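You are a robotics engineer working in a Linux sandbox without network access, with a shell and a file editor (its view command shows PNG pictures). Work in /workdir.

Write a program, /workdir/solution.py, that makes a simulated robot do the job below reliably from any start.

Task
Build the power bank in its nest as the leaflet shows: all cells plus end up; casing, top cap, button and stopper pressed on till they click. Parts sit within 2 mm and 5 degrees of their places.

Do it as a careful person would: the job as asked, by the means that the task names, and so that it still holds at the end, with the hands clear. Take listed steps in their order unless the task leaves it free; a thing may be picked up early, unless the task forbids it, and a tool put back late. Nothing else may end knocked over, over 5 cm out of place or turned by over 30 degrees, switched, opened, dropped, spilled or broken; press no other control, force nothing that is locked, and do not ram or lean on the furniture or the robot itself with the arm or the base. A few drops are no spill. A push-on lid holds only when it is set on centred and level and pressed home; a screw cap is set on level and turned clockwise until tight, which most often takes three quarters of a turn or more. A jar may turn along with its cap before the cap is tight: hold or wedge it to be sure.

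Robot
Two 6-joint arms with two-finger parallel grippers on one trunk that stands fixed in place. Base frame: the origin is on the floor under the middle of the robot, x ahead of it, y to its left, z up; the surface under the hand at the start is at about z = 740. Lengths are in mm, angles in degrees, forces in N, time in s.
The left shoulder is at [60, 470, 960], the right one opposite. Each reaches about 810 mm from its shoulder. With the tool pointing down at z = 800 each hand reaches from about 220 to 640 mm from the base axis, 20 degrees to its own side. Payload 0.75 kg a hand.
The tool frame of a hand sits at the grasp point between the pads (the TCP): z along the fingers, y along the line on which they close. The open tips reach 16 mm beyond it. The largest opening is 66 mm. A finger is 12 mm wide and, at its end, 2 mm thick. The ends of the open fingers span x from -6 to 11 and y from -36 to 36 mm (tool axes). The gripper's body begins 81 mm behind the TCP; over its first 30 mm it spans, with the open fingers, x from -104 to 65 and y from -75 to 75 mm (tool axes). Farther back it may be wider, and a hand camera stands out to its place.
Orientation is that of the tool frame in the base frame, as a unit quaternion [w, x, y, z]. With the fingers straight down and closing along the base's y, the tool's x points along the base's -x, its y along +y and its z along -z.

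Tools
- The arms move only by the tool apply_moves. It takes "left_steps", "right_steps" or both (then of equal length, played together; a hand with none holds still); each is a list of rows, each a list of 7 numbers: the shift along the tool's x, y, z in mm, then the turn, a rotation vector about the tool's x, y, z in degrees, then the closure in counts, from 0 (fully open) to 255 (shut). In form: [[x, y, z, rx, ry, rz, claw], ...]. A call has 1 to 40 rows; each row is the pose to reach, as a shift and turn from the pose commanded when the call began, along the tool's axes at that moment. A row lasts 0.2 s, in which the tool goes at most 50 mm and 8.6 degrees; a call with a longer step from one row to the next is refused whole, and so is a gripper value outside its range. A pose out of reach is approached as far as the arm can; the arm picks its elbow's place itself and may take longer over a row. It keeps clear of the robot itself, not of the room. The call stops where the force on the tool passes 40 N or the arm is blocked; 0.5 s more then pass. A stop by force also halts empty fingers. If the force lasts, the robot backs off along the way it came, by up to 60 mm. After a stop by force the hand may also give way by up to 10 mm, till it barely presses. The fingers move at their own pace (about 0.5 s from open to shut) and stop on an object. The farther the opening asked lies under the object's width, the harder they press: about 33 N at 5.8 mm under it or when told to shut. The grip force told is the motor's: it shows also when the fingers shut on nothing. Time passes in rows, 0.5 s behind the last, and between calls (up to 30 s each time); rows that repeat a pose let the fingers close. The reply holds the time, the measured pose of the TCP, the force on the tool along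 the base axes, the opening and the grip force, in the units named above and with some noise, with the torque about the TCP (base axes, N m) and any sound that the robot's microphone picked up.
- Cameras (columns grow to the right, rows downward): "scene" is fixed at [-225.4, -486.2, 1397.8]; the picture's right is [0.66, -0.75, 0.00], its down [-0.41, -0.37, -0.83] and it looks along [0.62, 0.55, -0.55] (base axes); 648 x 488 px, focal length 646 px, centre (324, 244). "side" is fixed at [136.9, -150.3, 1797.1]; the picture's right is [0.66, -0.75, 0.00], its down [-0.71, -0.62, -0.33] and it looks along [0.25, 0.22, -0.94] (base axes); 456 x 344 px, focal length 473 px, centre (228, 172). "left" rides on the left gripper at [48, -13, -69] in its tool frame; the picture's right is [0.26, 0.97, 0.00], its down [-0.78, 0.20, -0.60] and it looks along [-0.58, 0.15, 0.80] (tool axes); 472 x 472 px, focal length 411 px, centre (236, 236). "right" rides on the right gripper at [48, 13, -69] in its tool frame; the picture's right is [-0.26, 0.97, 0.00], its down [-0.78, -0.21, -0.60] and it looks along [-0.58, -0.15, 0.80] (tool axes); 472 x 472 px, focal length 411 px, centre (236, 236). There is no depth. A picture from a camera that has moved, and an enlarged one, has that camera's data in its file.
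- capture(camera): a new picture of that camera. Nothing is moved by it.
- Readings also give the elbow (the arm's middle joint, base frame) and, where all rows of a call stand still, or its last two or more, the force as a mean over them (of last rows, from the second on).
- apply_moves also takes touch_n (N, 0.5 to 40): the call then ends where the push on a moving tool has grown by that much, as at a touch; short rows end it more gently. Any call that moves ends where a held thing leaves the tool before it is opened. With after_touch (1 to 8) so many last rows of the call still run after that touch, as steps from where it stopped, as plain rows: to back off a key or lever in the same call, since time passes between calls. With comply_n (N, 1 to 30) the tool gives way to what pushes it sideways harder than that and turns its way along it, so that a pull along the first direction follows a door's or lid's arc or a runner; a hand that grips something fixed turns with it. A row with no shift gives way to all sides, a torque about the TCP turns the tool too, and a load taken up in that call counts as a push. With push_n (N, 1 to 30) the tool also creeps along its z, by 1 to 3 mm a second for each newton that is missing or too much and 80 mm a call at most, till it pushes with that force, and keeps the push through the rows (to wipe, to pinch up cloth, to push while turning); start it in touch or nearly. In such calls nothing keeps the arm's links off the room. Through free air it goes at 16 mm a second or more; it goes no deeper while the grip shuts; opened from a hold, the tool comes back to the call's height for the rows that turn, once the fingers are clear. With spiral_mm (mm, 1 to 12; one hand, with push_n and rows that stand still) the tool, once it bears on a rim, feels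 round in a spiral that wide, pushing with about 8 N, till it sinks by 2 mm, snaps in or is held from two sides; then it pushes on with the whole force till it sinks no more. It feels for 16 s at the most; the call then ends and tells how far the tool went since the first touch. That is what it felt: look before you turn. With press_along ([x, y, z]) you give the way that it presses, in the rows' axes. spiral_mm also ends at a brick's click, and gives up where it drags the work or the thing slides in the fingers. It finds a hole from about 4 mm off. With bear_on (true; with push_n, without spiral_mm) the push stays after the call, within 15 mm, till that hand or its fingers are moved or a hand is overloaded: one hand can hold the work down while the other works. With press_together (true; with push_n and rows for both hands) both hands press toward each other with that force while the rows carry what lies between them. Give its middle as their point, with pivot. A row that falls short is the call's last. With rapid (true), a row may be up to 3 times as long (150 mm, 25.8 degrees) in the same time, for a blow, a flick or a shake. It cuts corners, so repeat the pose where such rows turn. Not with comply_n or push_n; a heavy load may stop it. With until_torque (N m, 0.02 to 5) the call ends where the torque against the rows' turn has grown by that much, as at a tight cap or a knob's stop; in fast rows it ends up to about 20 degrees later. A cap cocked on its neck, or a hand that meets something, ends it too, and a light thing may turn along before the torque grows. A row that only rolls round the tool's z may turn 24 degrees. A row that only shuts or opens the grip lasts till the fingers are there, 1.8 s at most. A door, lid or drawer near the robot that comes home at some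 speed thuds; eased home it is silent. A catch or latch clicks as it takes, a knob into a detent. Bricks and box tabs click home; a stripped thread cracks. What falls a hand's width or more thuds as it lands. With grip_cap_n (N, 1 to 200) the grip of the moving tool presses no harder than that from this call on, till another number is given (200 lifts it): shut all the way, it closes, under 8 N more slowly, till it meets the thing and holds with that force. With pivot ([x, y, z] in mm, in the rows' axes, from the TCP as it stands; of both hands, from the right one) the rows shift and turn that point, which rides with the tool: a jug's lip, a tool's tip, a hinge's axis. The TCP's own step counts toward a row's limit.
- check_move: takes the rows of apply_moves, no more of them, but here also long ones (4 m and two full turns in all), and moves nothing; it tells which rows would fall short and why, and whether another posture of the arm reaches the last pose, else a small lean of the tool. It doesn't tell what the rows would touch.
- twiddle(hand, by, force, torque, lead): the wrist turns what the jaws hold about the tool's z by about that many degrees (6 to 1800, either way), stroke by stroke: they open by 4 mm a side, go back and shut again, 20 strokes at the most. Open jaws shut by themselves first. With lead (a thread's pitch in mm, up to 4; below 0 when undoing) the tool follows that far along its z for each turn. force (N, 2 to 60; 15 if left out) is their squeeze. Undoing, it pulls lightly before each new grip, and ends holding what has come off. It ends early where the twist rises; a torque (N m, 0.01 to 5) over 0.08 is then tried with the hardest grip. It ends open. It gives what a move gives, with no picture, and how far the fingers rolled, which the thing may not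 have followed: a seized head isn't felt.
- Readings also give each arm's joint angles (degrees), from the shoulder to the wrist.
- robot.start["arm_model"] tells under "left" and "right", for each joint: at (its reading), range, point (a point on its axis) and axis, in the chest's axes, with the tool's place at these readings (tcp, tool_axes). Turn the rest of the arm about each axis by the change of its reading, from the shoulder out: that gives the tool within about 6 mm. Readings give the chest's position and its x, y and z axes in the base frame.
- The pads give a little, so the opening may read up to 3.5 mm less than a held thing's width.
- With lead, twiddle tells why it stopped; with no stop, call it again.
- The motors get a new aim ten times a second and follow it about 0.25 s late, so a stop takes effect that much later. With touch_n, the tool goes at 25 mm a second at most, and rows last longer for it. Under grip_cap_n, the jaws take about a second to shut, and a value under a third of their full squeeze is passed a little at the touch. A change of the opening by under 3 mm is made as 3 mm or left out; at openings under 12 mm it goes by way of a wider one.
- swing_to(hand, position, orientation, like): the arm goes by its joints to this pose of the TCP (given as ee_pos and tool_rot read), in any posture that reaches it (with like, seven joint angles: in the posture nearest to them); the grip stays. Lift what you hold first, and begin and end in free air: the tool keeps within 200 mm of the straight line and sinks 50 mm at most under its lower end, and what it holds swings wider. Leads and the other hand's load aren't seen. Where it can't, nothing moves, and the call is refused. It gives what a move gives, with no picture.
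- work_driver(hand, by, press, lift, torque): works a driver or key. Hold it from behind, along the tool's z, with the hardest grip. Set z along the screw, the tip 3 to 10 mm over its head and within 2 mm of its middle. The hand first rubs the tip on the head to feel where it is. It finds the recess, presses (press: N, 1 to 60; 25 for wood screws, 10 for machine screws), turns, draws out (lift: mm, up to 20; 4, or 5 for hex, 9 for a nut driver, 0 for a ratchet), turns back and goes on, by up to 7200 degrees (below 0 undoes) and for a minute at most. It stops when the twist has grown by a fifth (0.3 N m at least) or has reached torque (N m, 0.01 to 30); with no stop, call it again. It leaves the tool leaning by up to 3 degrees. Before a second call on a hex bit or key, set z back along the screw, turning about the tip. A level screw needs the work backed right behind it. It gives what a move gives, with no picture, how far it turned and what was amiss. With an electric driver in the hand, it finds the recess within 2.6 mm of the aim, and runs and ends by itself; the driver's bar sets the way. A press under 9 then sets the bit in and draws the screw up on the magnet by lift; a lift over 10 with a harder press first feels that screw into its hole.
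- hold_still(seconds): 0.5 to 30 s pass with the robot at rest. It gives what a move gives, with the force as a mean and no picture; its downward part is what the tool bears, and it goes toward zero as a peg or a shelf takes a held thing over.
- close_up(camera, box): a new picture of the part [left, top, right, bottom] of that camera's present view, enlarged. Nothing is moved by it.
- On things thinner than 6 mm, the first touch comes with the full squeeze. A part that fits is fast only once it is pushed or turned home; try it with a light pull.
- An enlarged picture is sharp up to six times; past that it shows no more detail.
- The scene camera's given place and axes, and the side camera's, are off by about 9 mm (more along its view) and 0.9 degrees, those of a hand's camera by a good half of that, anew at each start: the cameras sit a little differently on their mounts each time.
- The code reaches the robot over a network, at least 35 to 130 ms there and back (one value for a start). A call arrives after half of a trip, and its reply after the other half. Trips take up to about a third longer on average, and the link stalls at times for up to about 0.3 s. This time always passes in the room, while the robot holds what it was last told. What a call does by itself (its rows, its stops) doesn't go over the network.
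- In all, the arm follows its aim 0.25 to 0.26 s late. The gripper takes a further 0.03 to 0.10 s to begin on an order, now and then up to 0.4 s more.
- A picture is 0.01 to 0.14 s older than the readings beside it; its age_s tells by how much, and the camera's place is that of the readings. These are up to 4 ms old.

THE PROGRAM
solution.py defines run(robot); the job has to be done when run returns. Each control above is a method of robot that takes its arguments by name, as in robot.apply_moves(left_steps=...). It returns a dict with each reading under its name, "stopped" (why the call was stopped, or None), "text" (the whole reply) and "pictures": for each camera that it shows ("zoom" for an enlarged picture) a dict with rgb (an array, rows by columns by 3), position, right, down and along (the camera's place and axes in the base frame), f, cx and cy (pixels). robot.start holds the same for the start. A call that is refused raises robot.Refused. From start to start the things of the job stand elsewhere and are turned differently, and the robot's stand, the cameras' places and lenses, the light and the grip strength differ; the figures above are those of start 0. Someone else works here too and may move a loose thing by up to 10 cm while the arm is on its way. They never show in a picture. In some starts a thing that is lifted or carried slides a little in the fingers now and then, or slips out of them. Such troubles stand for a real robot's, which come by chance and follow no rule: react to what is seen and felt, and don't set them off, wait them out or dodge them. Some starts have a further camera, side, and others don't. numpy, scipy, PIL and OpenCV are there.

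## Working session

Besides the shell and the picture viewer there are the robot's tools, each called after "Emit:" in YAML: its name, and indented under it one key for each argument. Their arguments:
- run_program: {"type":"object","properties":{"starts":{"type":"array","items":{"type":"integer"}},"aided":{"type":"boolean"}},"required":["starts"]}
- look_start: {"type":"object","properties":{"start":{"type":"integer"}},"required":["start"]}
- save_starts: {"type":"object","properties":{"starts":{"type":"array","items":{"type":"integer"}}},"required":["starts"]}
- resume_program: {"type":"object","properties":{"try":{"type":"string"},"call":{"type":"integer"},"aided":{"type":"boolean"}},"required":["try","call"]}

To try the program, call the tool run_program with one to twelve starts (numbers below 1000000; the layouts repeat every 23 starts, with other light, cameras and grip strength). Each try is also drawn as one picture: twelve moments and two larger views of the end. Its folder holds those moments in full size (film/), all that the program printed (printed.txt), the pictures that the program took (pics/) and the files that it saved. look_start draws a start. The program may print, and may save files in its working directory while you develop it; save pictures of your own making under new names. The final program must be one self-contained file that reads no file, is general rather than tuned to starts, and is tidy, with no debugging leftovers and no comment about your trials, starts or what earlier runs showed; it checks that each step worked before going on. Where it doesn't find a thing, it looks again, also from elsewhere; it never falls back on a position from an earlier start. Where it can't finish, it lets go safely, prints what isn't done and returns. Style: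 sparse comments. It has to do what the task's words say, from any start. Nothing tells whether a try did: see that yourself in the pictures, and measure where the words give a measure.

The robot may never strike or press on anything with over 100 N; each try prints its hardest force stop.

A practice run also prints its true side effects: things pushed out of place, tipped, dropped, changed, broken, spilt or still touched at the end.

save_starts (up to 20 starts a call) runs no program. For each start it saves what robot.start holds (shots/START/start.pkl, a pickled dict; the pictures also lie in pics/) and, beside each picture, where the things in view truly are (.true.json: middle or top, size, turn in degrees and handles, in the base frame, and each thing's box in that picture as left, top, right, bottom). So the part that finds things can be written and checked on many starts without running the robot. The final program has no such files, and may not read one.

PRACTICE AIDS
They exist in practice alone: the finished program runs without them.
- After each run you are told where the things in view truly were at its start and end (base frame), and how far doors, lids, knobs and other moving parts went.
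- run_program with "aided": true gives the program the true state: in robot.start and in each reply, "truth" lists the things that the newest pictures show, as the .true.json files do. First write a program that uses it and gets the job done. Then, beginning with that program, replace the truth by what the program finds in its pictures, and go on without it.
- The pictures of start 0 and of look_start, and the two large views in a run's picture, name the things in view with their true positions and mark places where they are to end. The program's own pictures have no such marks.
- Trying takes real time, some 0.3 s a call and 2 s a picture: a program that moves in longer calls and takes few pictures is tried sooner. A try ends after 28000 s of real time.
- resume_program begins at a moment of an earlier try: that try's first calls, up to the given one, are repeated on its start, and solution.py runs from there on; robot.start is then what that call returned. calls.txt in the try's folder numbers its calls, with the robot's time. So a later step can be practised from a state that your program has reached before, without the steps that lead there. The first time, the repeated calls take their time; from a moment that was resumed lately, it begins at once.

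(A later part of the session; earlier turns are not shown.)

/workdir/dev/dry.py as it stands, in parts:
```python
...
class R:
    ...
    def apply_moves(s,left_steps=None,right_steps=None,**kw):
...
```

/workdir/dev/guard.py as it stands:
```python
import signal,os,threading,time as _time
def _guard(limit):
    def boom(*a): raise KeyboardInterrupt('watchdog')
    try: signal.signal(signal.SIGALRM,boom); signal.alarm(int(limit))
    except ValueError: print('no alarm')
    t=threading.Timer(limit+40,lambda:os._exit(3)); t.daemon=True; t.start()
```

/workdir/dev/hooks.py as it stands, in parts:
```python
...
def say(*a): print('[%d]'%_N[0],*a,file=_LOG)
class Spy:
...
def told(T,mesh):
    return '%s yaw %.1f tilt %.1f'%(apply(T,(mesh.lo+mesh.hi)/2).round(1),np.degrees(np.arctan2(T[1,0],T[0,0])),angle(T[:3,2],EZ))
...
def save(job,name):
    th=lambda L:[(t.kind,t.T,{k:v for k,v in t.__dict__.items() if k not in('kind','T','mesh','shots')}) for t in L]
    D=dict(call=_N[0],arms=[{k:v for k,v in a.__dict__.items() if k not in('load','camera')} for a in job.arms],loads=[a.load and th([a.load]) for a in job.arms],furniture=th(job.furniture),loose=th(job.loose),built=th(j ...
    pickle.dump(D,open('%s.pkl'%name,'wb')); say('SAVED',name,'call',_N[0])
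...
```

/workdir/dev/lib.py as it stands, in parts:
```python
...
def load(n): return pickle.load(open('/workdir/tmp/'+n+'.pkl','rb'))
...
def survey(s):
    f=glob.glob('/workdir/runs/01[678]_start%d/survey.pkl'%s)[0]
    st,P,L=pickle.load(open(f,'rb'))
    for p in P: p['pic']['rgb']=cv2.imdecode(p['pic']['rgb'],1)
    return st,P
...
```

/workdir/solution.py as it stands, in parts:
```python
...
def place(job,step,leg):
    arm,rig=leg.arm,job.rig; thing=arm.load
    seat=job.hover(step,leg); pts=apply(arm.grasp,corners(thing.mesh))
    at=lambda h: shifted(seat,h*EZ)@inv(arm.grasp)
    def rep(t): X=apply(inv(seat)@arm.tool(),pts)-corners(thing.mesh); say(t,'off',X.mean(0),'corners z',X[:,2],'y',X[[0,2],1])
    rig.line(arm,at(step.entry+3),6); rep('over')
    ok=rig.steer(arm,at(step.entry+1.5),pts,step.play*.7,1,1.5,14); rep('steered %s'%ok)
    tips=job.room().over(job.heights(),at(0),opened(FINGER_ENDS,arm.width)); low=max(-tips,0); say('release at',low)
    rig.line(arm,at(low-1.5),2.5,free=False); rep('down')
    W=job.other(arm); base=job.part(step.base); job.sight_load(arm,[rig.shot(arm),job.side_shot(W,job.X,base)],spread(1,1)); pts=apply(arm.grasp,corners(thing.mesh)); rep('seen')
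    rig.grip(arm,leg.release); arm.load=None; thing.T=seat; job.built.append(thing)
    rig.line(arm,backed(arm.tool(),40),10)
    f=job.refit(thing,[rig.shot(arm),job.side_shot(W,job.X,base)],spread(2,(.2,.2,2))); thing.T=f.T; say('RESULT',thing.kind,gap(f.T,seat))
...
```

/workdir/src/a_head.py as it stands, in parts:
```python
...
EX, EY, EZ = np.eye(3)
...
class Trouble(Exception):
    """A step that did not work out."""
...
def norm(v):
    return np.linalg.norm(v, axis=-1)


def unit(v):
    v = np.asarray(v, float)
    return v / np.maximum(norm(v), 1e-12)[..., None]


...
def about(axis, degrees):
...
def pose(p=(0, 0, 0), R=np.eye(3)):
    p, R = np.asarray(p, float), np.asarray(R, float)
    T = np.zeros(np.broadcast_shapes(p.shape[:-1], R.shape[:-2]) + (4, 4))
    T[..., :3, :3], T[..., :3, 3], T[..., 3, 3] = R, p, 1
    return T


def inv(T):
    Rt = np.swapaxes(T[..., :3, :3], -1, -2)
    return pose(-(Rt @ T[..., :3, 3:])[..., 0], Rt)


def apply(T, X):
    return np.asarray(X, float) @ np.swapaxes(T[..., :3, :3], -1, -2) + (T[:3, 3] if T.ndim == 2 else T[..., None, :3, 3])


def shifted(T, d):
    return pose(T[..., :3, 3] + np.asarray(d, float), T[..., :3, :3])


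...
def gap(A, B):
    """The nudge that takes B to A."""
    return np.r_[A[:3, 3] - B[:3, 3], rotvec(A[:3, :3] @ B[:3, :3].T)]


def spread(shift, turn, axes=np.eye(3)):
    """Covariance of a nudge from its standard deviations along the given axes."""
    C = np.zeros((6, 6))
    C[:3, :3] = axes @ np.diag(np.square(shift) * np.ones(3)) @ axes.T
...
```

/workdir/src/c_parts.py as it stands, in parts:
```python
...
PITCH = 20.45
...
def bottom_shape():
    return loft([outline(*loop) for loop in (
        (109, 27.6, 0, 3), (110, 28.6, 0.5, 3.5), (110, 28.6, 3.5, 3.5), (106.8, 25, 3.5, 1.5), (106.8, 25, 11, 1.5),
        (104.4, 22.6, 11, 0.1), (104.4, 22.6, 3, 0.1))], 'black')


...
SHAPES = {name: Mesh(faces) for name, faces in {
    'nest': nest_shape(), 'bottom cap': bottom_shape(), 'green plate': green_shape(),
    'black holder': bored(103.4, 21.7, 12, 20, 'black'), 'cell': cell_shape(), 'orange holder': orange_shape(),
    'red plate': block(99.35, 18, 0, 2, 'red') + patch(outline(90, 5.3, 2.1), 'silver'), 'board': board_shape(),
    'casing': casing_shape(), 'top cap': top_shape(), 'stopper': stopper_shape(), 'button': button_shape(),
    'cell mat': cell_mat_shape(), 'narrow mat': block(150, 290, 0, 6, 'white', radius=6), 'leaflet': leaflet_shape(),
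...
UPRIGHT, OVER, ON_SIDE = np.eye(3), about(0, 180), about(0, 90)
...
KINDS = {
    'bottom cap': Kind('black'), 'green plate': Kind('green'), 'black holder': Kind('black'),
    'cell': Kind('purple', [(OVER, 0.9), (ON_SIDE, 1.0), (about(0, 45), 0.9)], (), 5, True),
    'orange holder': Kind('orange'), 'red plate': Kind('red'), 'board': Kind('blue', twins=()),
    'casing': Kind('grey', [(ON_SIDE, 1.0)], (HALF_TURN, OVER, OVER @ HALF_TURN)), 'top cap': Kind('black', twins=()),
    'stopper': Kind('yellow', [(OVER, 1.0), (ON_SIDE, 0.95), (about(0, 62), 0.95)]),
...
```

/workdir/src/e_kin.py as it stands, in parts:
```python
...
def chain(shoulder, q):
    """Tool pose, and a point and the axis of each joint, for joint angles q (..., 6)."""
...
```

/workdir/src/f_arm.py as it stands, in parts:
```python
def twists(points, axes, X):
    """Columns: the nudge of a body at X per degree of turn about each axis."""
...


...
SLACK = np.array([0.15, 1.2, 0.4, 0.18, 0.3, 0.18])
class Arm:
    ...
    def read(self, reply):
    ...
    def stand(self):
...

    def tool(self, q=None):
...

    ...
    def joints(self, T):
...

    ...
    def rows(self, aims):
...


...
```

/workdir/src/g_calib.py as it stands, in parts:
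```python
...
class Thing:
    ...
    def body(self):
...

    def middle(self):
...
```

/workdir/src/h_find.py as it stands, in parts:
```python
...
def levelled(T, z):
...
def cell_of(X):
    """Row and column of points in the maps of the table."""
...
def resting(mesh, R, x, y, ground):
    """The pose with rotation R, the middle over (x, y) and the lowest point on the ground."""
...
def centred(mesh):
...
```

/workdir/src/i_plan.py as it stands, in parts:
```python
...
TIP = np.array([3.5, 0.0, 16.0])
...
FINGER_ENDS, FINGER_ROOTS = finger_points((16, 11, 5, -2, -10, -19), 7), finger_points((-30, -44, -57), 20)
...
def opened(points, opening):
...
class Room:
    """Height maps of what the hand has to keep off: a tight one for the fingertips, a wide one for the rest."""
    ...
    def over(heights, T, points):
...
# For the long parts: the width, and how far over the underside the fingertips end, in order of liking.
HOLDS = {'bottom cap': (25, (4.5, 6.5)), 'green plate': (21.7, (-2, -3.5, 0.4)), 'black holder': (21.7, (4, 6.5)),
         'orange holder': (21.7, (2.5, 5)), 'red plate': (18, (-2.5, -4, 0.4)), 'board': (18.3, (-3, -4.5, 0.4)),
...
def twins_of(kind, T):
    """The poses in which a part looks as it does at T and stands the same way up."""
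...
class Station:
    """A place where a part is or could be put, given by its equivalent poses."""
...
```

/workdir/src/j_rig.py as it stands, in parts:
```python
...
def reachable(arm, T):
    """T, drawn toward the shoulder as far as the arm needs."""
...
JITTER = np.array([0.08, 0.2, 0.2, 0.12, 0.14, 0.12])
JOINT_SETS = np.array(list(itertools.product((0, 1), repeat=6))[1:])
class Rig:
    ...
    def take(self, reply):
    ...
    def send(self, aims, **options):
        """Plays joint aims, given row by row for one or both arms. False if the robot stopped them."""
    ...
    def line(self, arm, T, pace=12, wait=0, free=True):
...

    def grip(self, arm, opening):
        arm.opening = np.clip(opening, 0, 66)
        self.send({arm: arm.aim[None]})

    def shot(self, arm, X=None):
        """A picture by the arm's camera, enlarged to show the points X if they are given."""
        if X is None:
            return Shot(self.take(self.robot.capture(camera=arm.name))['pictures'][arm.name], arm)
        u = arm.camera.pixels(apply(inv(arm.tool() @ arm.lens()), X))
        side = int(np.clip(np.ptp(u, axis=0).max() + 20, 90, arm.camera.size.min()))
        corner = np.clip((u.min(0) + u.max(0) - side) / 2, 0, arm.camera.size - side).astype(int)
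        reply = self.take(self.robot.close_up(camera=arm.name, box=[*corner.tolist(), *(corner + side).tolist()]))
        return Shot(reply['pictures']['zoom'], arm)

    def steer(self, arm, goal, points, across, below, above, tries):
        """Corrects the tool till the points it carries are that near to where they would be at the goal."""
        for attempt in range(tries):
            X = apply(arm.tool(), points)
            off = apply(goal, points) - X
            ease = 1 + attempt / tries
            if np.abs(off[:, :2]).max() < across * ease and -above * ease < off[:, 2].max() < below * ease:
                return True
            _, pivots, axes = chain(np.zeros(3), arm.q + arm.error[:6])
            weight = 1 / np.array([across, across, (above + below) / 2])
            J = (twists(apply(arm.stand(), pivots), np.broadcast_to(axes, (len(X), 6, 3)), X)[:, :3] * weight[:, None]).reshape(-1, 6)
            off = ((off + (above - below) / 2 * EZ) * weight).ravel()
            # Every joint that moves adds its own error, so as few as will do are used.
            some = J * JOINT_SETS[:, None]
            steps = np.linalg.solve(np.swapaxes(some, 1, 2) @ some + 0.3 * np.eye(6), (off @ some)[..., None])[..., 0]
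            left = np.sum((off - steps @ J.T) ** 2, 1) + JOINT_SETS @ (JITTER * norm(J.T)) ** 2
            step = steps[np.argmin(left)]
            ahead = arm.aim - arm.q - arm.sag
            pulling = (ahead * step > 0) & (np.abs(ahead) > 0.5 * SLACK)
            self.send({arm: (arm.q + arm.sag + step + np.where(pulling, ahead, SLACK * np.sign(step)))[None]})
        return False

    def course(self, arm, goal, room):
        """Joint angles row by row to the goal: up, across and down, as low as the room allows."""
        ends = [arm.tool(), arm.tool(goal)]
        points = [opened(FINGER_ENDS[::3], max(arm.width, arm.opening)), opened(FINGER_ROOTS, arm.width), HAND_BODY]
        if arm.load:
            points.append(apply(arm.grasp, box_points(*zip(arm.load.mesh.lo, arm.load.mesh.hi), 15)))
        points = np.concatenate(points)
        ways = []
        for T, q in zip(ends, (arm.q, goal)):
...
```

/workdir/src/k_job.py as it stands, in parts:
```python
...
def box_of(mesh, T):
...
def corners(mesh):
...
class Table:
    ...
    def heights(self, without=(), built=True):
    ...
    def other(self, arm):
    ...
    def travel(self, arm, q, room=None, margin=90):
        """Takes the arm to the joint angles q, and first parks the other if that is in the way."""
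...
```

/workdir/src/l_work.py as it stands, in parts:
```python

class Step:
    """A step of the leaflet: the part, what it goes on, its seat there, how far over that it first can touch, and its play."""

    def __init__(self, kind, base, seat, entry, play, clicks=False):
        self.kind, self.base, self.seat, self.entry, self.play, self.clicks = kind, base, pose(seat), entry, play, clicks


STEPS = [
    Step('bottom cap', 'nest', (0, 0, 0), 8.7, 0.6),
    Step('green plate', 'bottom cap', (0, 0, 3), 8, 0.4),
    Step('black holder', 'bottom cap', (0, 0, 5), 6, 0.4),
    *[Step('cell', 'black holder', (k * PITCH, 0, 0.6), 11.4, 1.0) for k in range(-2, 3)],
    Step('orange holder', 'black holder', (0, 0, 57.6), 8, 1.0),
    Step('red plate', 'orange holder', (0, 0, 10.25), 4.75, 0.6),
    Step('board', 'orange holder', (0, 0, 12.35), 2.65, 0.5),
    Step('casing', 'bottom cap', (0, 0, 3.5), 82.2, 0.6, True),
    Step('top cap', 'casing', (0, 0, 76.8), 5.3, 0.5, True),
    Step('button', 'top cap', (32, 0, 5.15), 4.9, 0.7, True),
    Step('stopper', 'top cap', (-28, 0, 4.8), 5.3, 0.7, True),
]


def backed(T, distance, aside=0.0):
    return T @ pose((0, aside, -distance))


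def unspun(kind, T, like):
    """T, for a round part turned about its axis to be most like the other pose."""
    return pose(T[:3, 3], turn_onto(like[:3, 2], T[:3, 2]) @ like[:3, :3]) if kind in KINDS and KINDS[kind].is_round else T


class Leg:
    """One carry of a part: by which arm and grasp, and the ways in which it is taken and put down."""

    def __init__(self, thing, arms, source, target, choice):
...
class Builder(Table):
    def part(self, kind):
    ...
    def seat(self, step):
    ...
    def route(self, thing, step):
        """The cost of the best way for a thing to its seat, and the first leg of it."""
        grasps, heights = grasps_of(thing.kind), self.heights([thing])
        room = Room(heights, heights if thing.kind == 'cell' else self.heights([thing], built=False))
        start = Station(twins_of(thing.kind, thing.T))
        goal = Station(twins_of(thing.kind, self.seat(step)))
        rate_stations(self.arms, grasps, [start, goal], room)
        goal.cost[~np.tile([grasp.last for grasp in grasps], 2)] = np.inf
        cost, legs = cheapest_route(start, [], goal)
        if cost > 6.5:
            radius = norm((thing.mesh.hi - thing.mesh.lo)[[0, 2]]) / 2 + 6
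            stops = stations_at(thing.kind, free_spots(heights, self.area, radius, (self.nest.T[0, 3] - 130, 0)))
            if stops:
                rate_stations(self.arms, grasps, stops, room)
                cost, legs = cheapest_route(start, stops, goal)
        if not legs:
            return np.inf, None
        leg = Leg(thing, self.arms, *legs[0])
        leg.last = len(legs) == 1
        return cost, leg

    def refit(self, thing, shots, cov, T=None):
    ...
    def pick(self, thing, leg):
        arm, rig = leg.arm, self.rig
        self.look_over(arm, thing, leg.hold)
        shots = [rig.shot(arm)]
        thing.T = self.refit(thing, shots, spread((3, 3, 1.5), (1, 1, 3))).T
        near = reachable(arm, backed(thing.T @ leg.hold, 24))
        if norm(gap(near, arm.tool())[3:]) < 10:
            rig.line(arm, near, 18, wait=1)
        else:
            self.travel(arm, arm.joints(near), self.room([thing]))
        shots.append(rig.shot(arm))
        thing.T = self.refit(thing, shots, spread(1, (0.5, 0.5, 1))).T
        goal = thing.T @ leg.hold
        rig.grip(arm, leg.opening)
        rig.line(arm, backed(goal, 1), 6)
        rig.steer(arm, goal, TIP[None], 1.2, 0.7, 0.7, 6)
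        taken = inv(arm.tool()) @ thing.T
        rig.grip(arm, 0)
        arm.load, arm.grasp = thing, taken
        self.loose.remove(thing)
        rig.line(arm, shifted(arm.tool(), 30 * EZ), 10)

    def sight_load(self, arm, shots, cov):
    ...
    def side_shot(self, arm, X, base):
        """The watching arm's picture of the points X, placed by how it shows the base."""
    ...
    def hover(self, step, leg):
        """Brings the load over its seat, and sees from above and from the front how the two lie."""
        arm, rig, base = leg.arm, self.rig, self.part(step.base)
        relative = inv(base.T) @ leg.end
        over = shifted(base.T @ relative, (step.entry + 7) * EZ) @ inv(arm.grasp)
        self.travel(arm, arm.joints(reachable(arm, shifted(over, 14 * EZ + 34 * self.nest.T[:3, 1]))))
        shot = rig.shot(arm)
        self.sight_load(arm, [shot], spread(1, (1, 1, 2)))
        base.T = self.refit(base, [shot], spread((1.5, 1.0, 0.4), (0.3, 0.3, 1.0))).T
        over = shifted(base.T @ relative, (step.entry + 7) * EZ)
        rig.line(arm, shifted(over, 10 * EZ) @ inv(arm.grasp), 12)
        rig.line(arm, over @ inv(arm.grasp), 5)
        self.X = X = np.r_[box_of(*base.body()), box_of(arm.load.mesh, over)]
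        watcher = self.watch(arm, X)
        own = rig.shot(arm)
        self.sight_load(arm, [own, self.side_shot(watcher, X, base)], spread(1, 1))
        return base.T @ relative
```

View /workdir/tmp/m1.png

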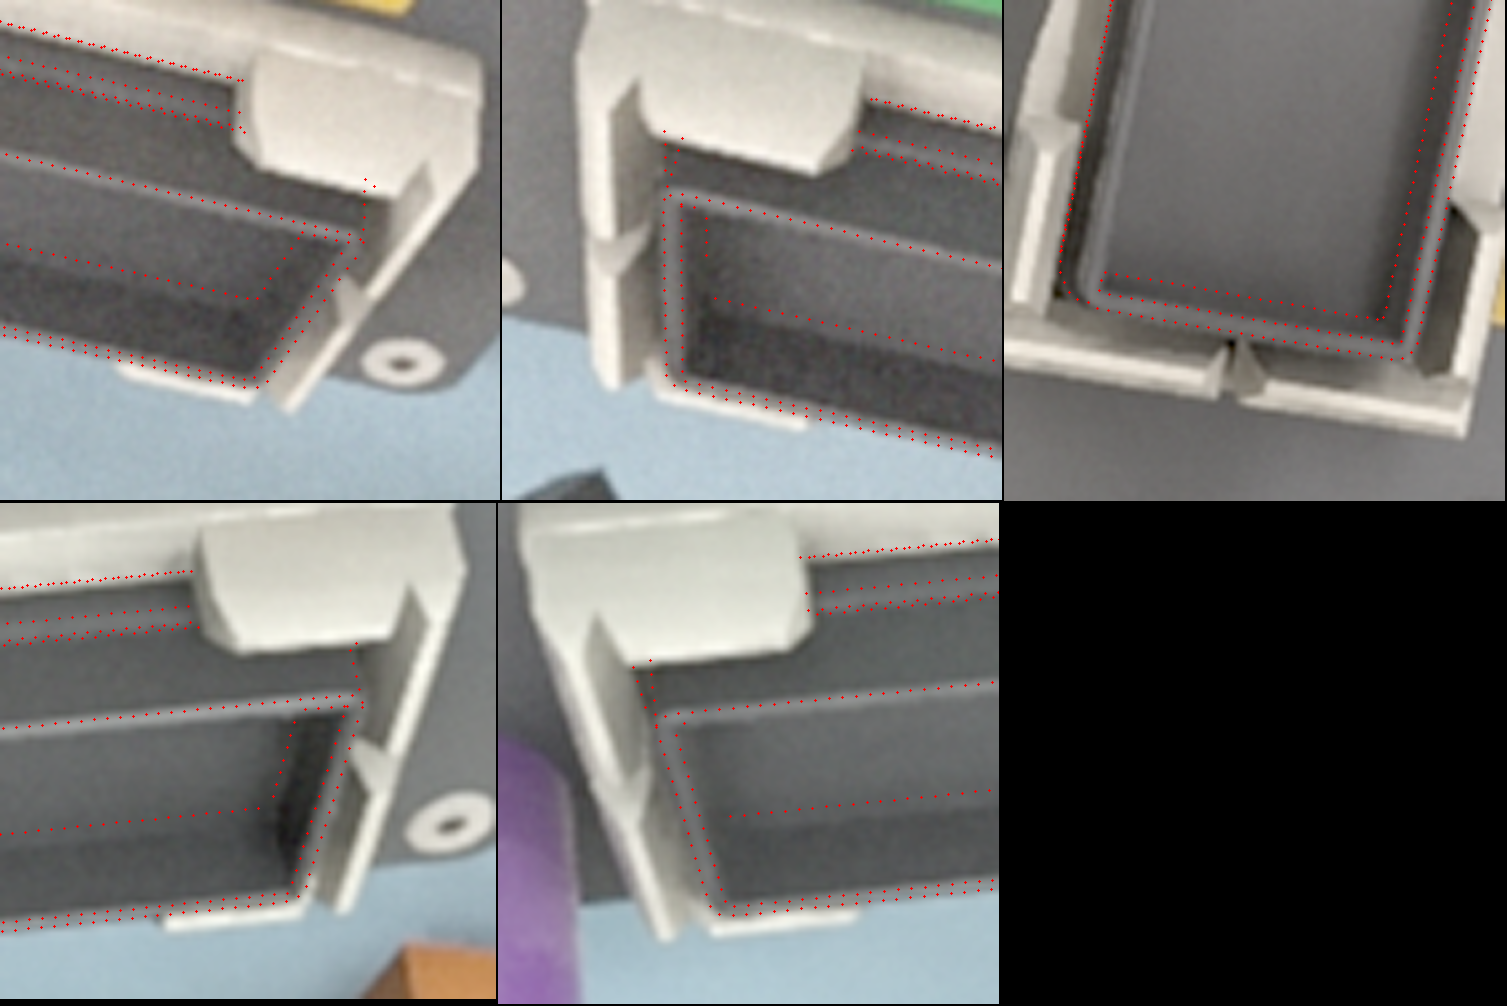

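```bash
cd /workdir
python3 - <<'E'
def sub(f,a,b,n=1):
    s=open(f).read(); assert a in s,(f,a); open(f,'w').write(s.replace(a,b,n))
sub('src/c_parts.py',"(110, 28.6, 3.5, 3.5), (106.8, 25, 3.5, 1.5)","(110, 28.6, 4, 3.5), (106.8, 25, 4, 1.5)")
sub('src/c_parts.py',"(104.4, 22.6, 3, 0.1)","(104.4, 22.6, 4, 0.1)")
sub('src/i_plan.py',"'bottom cap': (25, (4.5, 6.5)), 'green plate': (21.7, (-2, -3.5, 0.4))","'bottom cap': (25, (5, 6.5)), 'green plate': (21.7, (-1.8, -3, 0.4))")
s=open('src/j_rig.py').read()
a=s.index("    def grip("); b=s.index("    def shot(")
s=s[:a]+'''    def grip(self, arm, opening, **options):
        arm.opening = np.clip(opening, 0, 66)
        self.send({arm: arm.aim[None]}, **options)

'''+s[b:]
a=s.index("    def steer("); b=s.index("    def course(")
s=s[:a]+'''    def steer(self, arm, goal, points, tolerance, tries, axes=np.eye(3)):
        """Corrects the tool till the points it carries are that near, along the axes, to where they would be at the goal."""
        for attempt in range(tries + 1):
            X = apply(arm.tool(), points)
            off = ((apply(goal, points) - X) @ axes / tolerance).ravel()
            if np.abs(off).max() < 1 + attempt / tries / 2:
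                return True
            if attempt == tries:
                return False
            _, pivots, hinges = chain(np.zeros(3), arm.q + arm.error[:6])
            J = twists(apply(arm.stand(), pivots), np.broadcast_to(hinges, (len(X), 6, 3)), X)[:, :3]
            J = ((axes / tolerance).T @ J).reshape(-1, 6)
            # Every joint that moves adds its own error, so as few as will do are used.
            some = J * JOINT_SETS[:, None]
            steps = np.linalg.solve(np.swapaxes(some, 1, 2) @ some + np.eye(6), (off @ some)[..., None])[..., 0]
            left = np.sum((off - steps @ J.T) ** 2, 1) + JOINT_SETS @ (JITTER * norm(J.T)) ** 2
            step = steps[np.argmin(left)]
            ahead = arm.aim - arm.q - arm.sag
            pulling = (ahead * step > 0) & (np.abs(ahead) > 0.5 * SLACK)
            if not self.send({arm: (arm.q + arm.sag + step + np.where(pulling, ahead, SLACK * np.sign(step)))[None]}):
                raise Trouble(self.reply['stopped'])

'''+s[b:]
open('src/j_rig.py','w').write(s)
s=open('src/l_work.py').read()
a=s.index("class Step"); b=s.index("def backed")
s=s[:a]+'''class Step:
    """A step of the leaflet: the part, what it goes on, its seat there, how far over that it first can touch, and its play.

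    A part that cannot be held all the way in goes in at a slope, one end first.
    """

    def __init__(self, kind, base, seat, entry, play, slope=0, clicks=False):
        self.kind, self.base, self.seat, self.entry, self.play = kind, base, pose(seat), entry, play
        self.slope, self.clicks = slope, clicks


STEPS = [
    Step('bottom cap', 'nest', (0, 0, 0), 8.7, (0.5, 1.0)),
    Step('green plate', 'bottom cap', (0, 0, 4), 7, (1.0, 0.25), slope=9),
    Step('black holder', 'bottom cap', (0, 0, 6), 5, (0.35, 0.3)),
    *[Step('cell', 'black holder', (k * PITCH, 0, 0.6), 11.4, (0.7, 0.7)) for k in range(-2, 3)],
    Step('orange holder', 'black holder', (0, 0, 57.6), 8, (0.7, 0.7)),
    Step('red plate', 'orange holder', (0, 0, 10.25), 4.75, (0.4, 0.4)),
    Step('board', 'orange holder', (0, 0, 12.35), 2.65, (0.4, 0.35)),
    Step('casing', 'bottom cap', (0, 0, 4), 82.7, (0.6, 0.6), clicks=True),
    Step('top cap', 'casing', (0, 0, 76.8), 5.8, (0.35, 0.35), clicks=True),
    Step('button', 'top cap', (32, 0, 5.15), 4.9, (0.5, 0.5), clicks=True),
    Step('stopper', 'top cap', (-28, 0, 4.8), 5.3, (0.5, 0.5), clicks=True),
]
# Thin plates roll out of a hard grip.
GRIP_FORCES = {'green plate': 5, 'red plate': 5, 'board': 5}


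def sloped(kind, T, slope):
    """The pose T with one end raised, the other still on its level."""
    return T @ pose(abs(np.sin(np.radians(slope))) * SHAPES[kind].hi[0] * EZ, about(1, slope))


'''+s[b:]
s=s.replace("goal = Station(twins_of(thing.kind, self.seat(step)))","goal = Station([sloped(thing.kind, T, slope) for T in twins_of(thing.kind, self.seat(step)) for slope in {step.slope, -step.slope}])")
s=s.replace("rig.steer(arm, goal, TIP[None], 1.2, 0.7, 0.7, 6)","rig.steer(arm, goal, TIP[None], (1.5, 1.0, 0.6), 8, levelled(goal, 0)[:3, :3])")
s=s.replace("rig.grip(arm, 0)\n","rig.grip(arm, 0, grip_cap_n=GRIP_FORCES.get(thing.kind, 200))\n")
s=s.replace("self.X = X = np.r_[box_of(*base.body()), box_of(arm.load.mesh, over)]","self.X = X = np.r_[box_of(*base.body()), box_of(arm.load.mesh, over)]")
s+='''
    def put_down(self, leg):
        """Sets the load on the table, to be taken again in another way."""
        arm, rig, thing = leg.arm, self.rig, leg.arm.load
        self.travel(arm, arm.joints(reachable(arm, shifted(leg.end, 25 * EZ) @ inv(arm.grasp))))
        self.sight_load(arm, [rig.shot(arm)], spread(1.5, 3))
        rig.line(arm, shifted(leg.end, 4 * EZ) @ inv(arm.grasp), 8)
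        rig.line(arm, shifted(leg.end, -2 * EZ) @ inv(arm.grasp), 2.5, free=False)
        self.let_go(arm, leg.release)
        thing.T = leg.end
        self.loose.append(thing)

    def let_go(self, arm, opening):
        self.rig.grip(arm, opening)
        arm.load = None
        self.rig.line(arm, reachable(arm, backed(arm.tool(), 40)), 10)
'''
open('src/l_work.py','w').write(s)
E
cat > dev/x11.py <<'E'
def place(job,step,leg):
    arm,rig=leg.arm,job.rig; thing=arm.load; base=job.part(step.base)
    end=job.hover(step,leg); W=job.other(arm); seat=min(twins_of(thing.kind,job.seat(step)),key=lambda T:norm(gap(T,end)[3:]))
    C=corners(thing.mesh); C=C[apply(end,C)[:,2]<apply(end,C)[:,2].min()+2]; lowend=unit((apply(end,C).mean(0)-end[:3,3])*(1,1,0))*(step.slope>0)
    at=lambda h,x=0: shifted(end,h*EZ+x*lowend)@inv(arm.grasp)
    def rep(t): X=apply(inv(seat)@arm.tool()@arm.grasp,corners(thing.mesh))-corners(thing.mesh); say(t,'off',X.mean(0),'corners z',X[:,2],'y',X[[0,2],1]); return X
    ax=job.nest.T[:3,:3]
    for attempt in range(4):
        pts=apply(arm.grasp,C)
        rig.line(arm,at(step.entry+3,-2),6)
        ok=rig.steer(arm,at(step.entry+1.7,-2),pts,(*step.play,1.2),14,ax); rep('steered %s'%ok)
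        low=max(-Room.over(job.heights(),at(0),opened(FINGER_ENDS,arm.width)),0); say('release at',low)
        if step.slope:
            for h in np.linspace(step.entry-.5,low+1,4): rig.steer(arm,at(h,-2),pts,(1,.25,.6),2,ax); rep('step')
            rig.steer(arm,at(low+.5,.5),pts,(.5,.5,.7),4,ax)
        else: rig.line(arm,at(low-1.5),2.5 if step.entry<20 else 6,free=False)
        rep('down')
        job.sight_load(arm,[rig.shot(arm),job.side_shot(W,job.X,base)],spread(1,2)); X=rep('seen')
        top=X[:,2].min() if step.slope else X[:,2].max()
        if top<min(step.entry-1,max(low+1.5,5)) or step.clicks: break
    if step.clicks:
        for f in (12,20,30):
            r=rig.take(rig.robot.apply_moves(**{arm.name+'_steps':arm.rows(np.repeat(arm.aim[None],6,0)).tolist()},push_n=f,press_along=(arm.tool()[:3,:3].T@-EZ).tolist())); arm.aim=arm.q+arm.sag
            rep('pushed %d'%f)
            if 'click' in r['text']: break
    job.let_go(arm,leg.release); thing.T=seat; job.built.append(thing)
    f=job.refit(thing,[rig.shot(arm),job.side_shot(W,job.X,base)],spread(2,(.2,.2,2))); thing.T=f.T; say('RESULT',thing.kind,gap(f.T,seat),(inv(base.T)@f.T)[:3,3])
def go(job,first):
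    for k,step in list(enumerate(STEPS))[first:]:
        for n in range(3):
            for t in job.loose:
                if t.kind in('button','stopper') and t.T[2,2]<-.9: t.T=resting(t.mesh,UPRIGHT@levelled(t.T,0)[:3,:3],*t.middle()[:2],job.fixed[cell_of(t.middle())])
            (c,leg),thing=min(((job.route(t,step),t) for t in job.loose if t.kind==step.kind),key=lambda x:x[0][0])
            say('==',step.kind,'cost',c,leg.arm.name,'last',leg.last,'grasp',leg.grasp.T[:3,3],leg.grasp.T[:3,2],leg.opening,leg.release)
            job.pick(thing,leg); save(job,'h%d_%d'%(k,n))
            if leg.last: break
            job.put_down(leg)
        place(job,step,leg); save(job,'s%d'%(k+1))
def run(robot):
    _guard(1500); robot=Spy(robot); job=Builder(robot)
    job.survey(); save(job,'s0')
    for t in job.loose:
        if t.kind=='casing': t.T=max((t.T@centred(t.mesh)@pose(R=R)@inv(centred(t.mesh)) for R in KINDS['casing'].twins),key=lambda X:-X[2,1]+X[2,2]+X[0,1]*.1)
        say(t.kind,told(t.T,t.mesh))
    go(job,0)
E
dev/build.sh src/*.py dev/guard.py dev/hooks.py dev/x11.py
```

```text
1872 solution.py
```

Emit:
run_program:
  starts: [3,13]
  aided: true

```text
start 3: the program ran to its end; ended at 934 s after 704 calls; force stops 0; side effects: none; picture: runs/023_start3/film.png
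truly, at the start (base frame, mm): bottom cap middle [336.0, 118.0, 745.0], turned 103.0 degrees; green contact plate middle [393.0, 302.0, 754.0], turned -89.0 degrees; black cell holder middle [470.0, 335.0, 752.0], turned 95.0 degrees; round cell middle [332.0, 24.0, 772.0], turned -109.0 degrees; round cell middle [566.0, -83.0, 778.0], turned -88.0 degrees; round cell middle [647.0, -192.0, 772.0], turned -102.0 degrees; round cell middle [562.0, -264.0, 772.0], turned -143.0 degrees; round cell middle [497.0, -283.0, 772.0], turned -74.0 degrees; orange cell holder middle [415.0, 54.0, 748.0], turned -72.0 degrees; red contact plate middle [503.0, -125.0, 754.0], turned -88.0 degrees; control board middle [447.0, -128.0, 758.0], turned -88.0 degrees; outer casing middle [323.0, 277.0, 760.0], turned 105.0 degrees; top cap middle [387.0, -30.0, 751.0], turned -180.0 degrees; power button middle [448.0, -216.0, 752.0], turned -30.0 degrees; dust stopper middle [313.0, -289.0, 746.0], turned 78.0 degrees; cell mat middle [445.0, -128.0, 750.0], turned -88.0 degrees
truly, at the end (base frame, mm): bottom cap middle [455.0, -35.0, 762.0], turned -73.0 degrees; green contact plate middle [451.0, -36.0, 761.0], turned -74.0 degrees; black cell holder middle [440.0, -39.0, 760.0], turned -74.0 degrees; round cell middle [508.0, 179.0, 752.0], turned 10.0 degrees; round cell middle [411.0, -47.0, 759.0], turned -79.0 degrees; round cell middle [424.0, -86.0, 759.0], turned -74.0 degrees; round cell middle [418.0, -67.0, 759.0], turned -79.0 degrees; round cell middle [405.0, -28.0, 759.0], turned 107.0 degrees; orange cell holder middle [382.0, -56.0, 759.0], turned -73.0 degrees; red contact plate middle [409.0, -19.0, 745.0], turned -10.0 degrees; control board middle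 [312.0, 119.0, 745.0], turned -150.0 degrees; outer casing middle [417.0, -46.0, 761.0], turned 107.0 degrees; top cap middle [571.0, 89.0, 745.0], turned -77.0 degrees; power button middle [430.0, -166.0, 753.0], turned -140.0 degrees; narrow parts mat middle [454.0, 303.0, 746.0], turned -89.0 degrees; leaflet middle [719.0, 75.0, 873.0], turned -90.0 degrees

start 13: the program ran to its end; ended at 811 s after 672 calls; force stops 2, the hardest at 50 N; side effects: pb foot is still touched; picture: runs/023_start13/film.png
truly, at the start (base frame, mm): bottom cap middle [337.0, 148.0, 750.0], turned 111.0 degrees; green contact plate middle [393.0, 234.0, 754.0], turned -90.0 degrees; black cell holder middle [496.0, 219.0, 752.0], turned -46.0 degrees; round cell middle [572.0, -10.0, 772.0], turned -106.0 degrees; round cell middle [422.0, -156.0, 778.0], turned -12.0 degrees; round cell middle [572.0, -245.0, 778.0], turned -90.0 degrees; round cell middle [650.0, -275.0, 772.0], turned 21.0 degrees; round cell middle [530.0, -323.0, 778.0], turned 89.0 degrees; orange cell holder middle [344.0, -23.0, 748.0], turned 161.0 degrees; red contact plate middle [508.0, -245.0, 754.0], turned -90.0 degrees; control board middle [452.0, -245.0, 758.0], turned -90.0 degrees; outer casing middle [576.0, 234.0, 787.0], turned -90.0 degrees; top cap middle [596.0, -414.0, 745.0], turned 46.0 degrees; dust stopper middle [404.0, -344.0, 752.0], turned 179.0 degrees; cell mat middle [450.0, -245.0, 750.0], turned -90.0 degrees; narrow parts mat middle [454.0, 234.0, 746.0], turned -90.0 degrees
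truly, at the end (base frame, mm): bottom cap middle [495.0, -45.0, 794.0], turned -87.0 degrees; green contact plate middle [495.0, -45.0, 793.0], turned 93.0 degrees; black cell holder middle [401.0, -71.0, 748.0], turned -79.0 degrees; round cell middle [406.0, 8.0, 749.0], turned -163.0 degrees; round cell middle [558.0, -123.0, 749.0], turned -68.0 degrees; round cell middle [556.0, -16.0, 749.0], turned 76.0 degrees; round cell middle [550.0, 29.0, 749.0], turned 157.0 degrees; round cell middle [550.0, -73.0, 752.0], turned 72.0 degrees; orange cell holder middle [440.0, -1.0, 748.0], turned -93.0 degrees; red contact plate middle [517.0, -23.0, 752.0], turned -90.0 degrees; control board middle [432.0, -24.0, 761.0], turned -90.0 degrees; outer casing middle [378.0, -62.0, 765.0], turned -64.0 degrees; top cap middle [352.0, -63.0, 779.0], turned -60.0 degrees; dust stopper middle [494.0, -16.0, 799.0], turned 88.0 degrees; leaflet middle [719.0, -25.0, 873.0], turned -90.0 degrees; cell mat middle [450.0, -245.0, 750.0], turned -90.0 degrees
```

```bash
cd /workdir && wc -l src/*.py dev/*.py && ls runs | tail -8
```

```text
   101 src/a_head.py
    94 src/b_mesh.py
   141 src/c_parts.py
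   210 src/d_vision.py
    38 src/e_kin.py
   102 src/f_arm.py
    69 src/g_calib.py
   290 src/h_find.py
   241 src/i_plan.py
   132 src/j_rig.py
   137 src/k_job.py
   198 src/l_work.py
    67 dev/base0.py
    80 dev/bundle.py
    25 dev/dry.py
     8 dev/fits.py
     6 dev/guard.py
    68 dev/hooks.py
    13 dev/lay.py
     8 dev/lay2.py
    96 dev/lib.py
    80 dev/models.py
    13 dev/mont.py
    21 dev/rect.py
    13 dev/show.py
    13 dev/t1.py
     7 dev/t10.py
     9 dev/t11.py
     4 dev/t12.py
    13 dev/t13.py
    28 dev/t14.py
     8 dev/t15.py
    12 dev/t16.py
     4 dev/t17.py
     8 dev/t18.py
    13 dev/t19.py
    18 dev/t2.py
    26 dev/t20.py
    23 dev/t21.py
    12 dev/t22.py
    12 dev/t23.py
    19 dev/t24.py
    12 dev/t25.py
    11 dev/t26.py
    29 dev/t27.py
    11 dev/t28.py
     4 dev/t29.py
     6 dev/t3.py
    15 dev/t30.py
    21 dev/t31.py
    24 dev/t32.py
    10 dev/t33.py
     9 dev/t4.py
     8 dev/t5.py
    18 dev/t6.py
    34 dev/t7.py
     8 dev/t8.py
    16 dev/t8b.py
    11 dev/t8c.py
     7 dev/t9.py
    68 dev/x10.py
    45 dev/x11.py
    10 dev/x12.py
    44 dev/x5.py
    31 dev/x6.py
    35 dev/x7.py
    31 dev/x8.py
    30 dev/x9.py
  3028 total
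019_start22
020_start22
021_start22
022_start13
022_start22
022_start3
023_start13
023_start3
```

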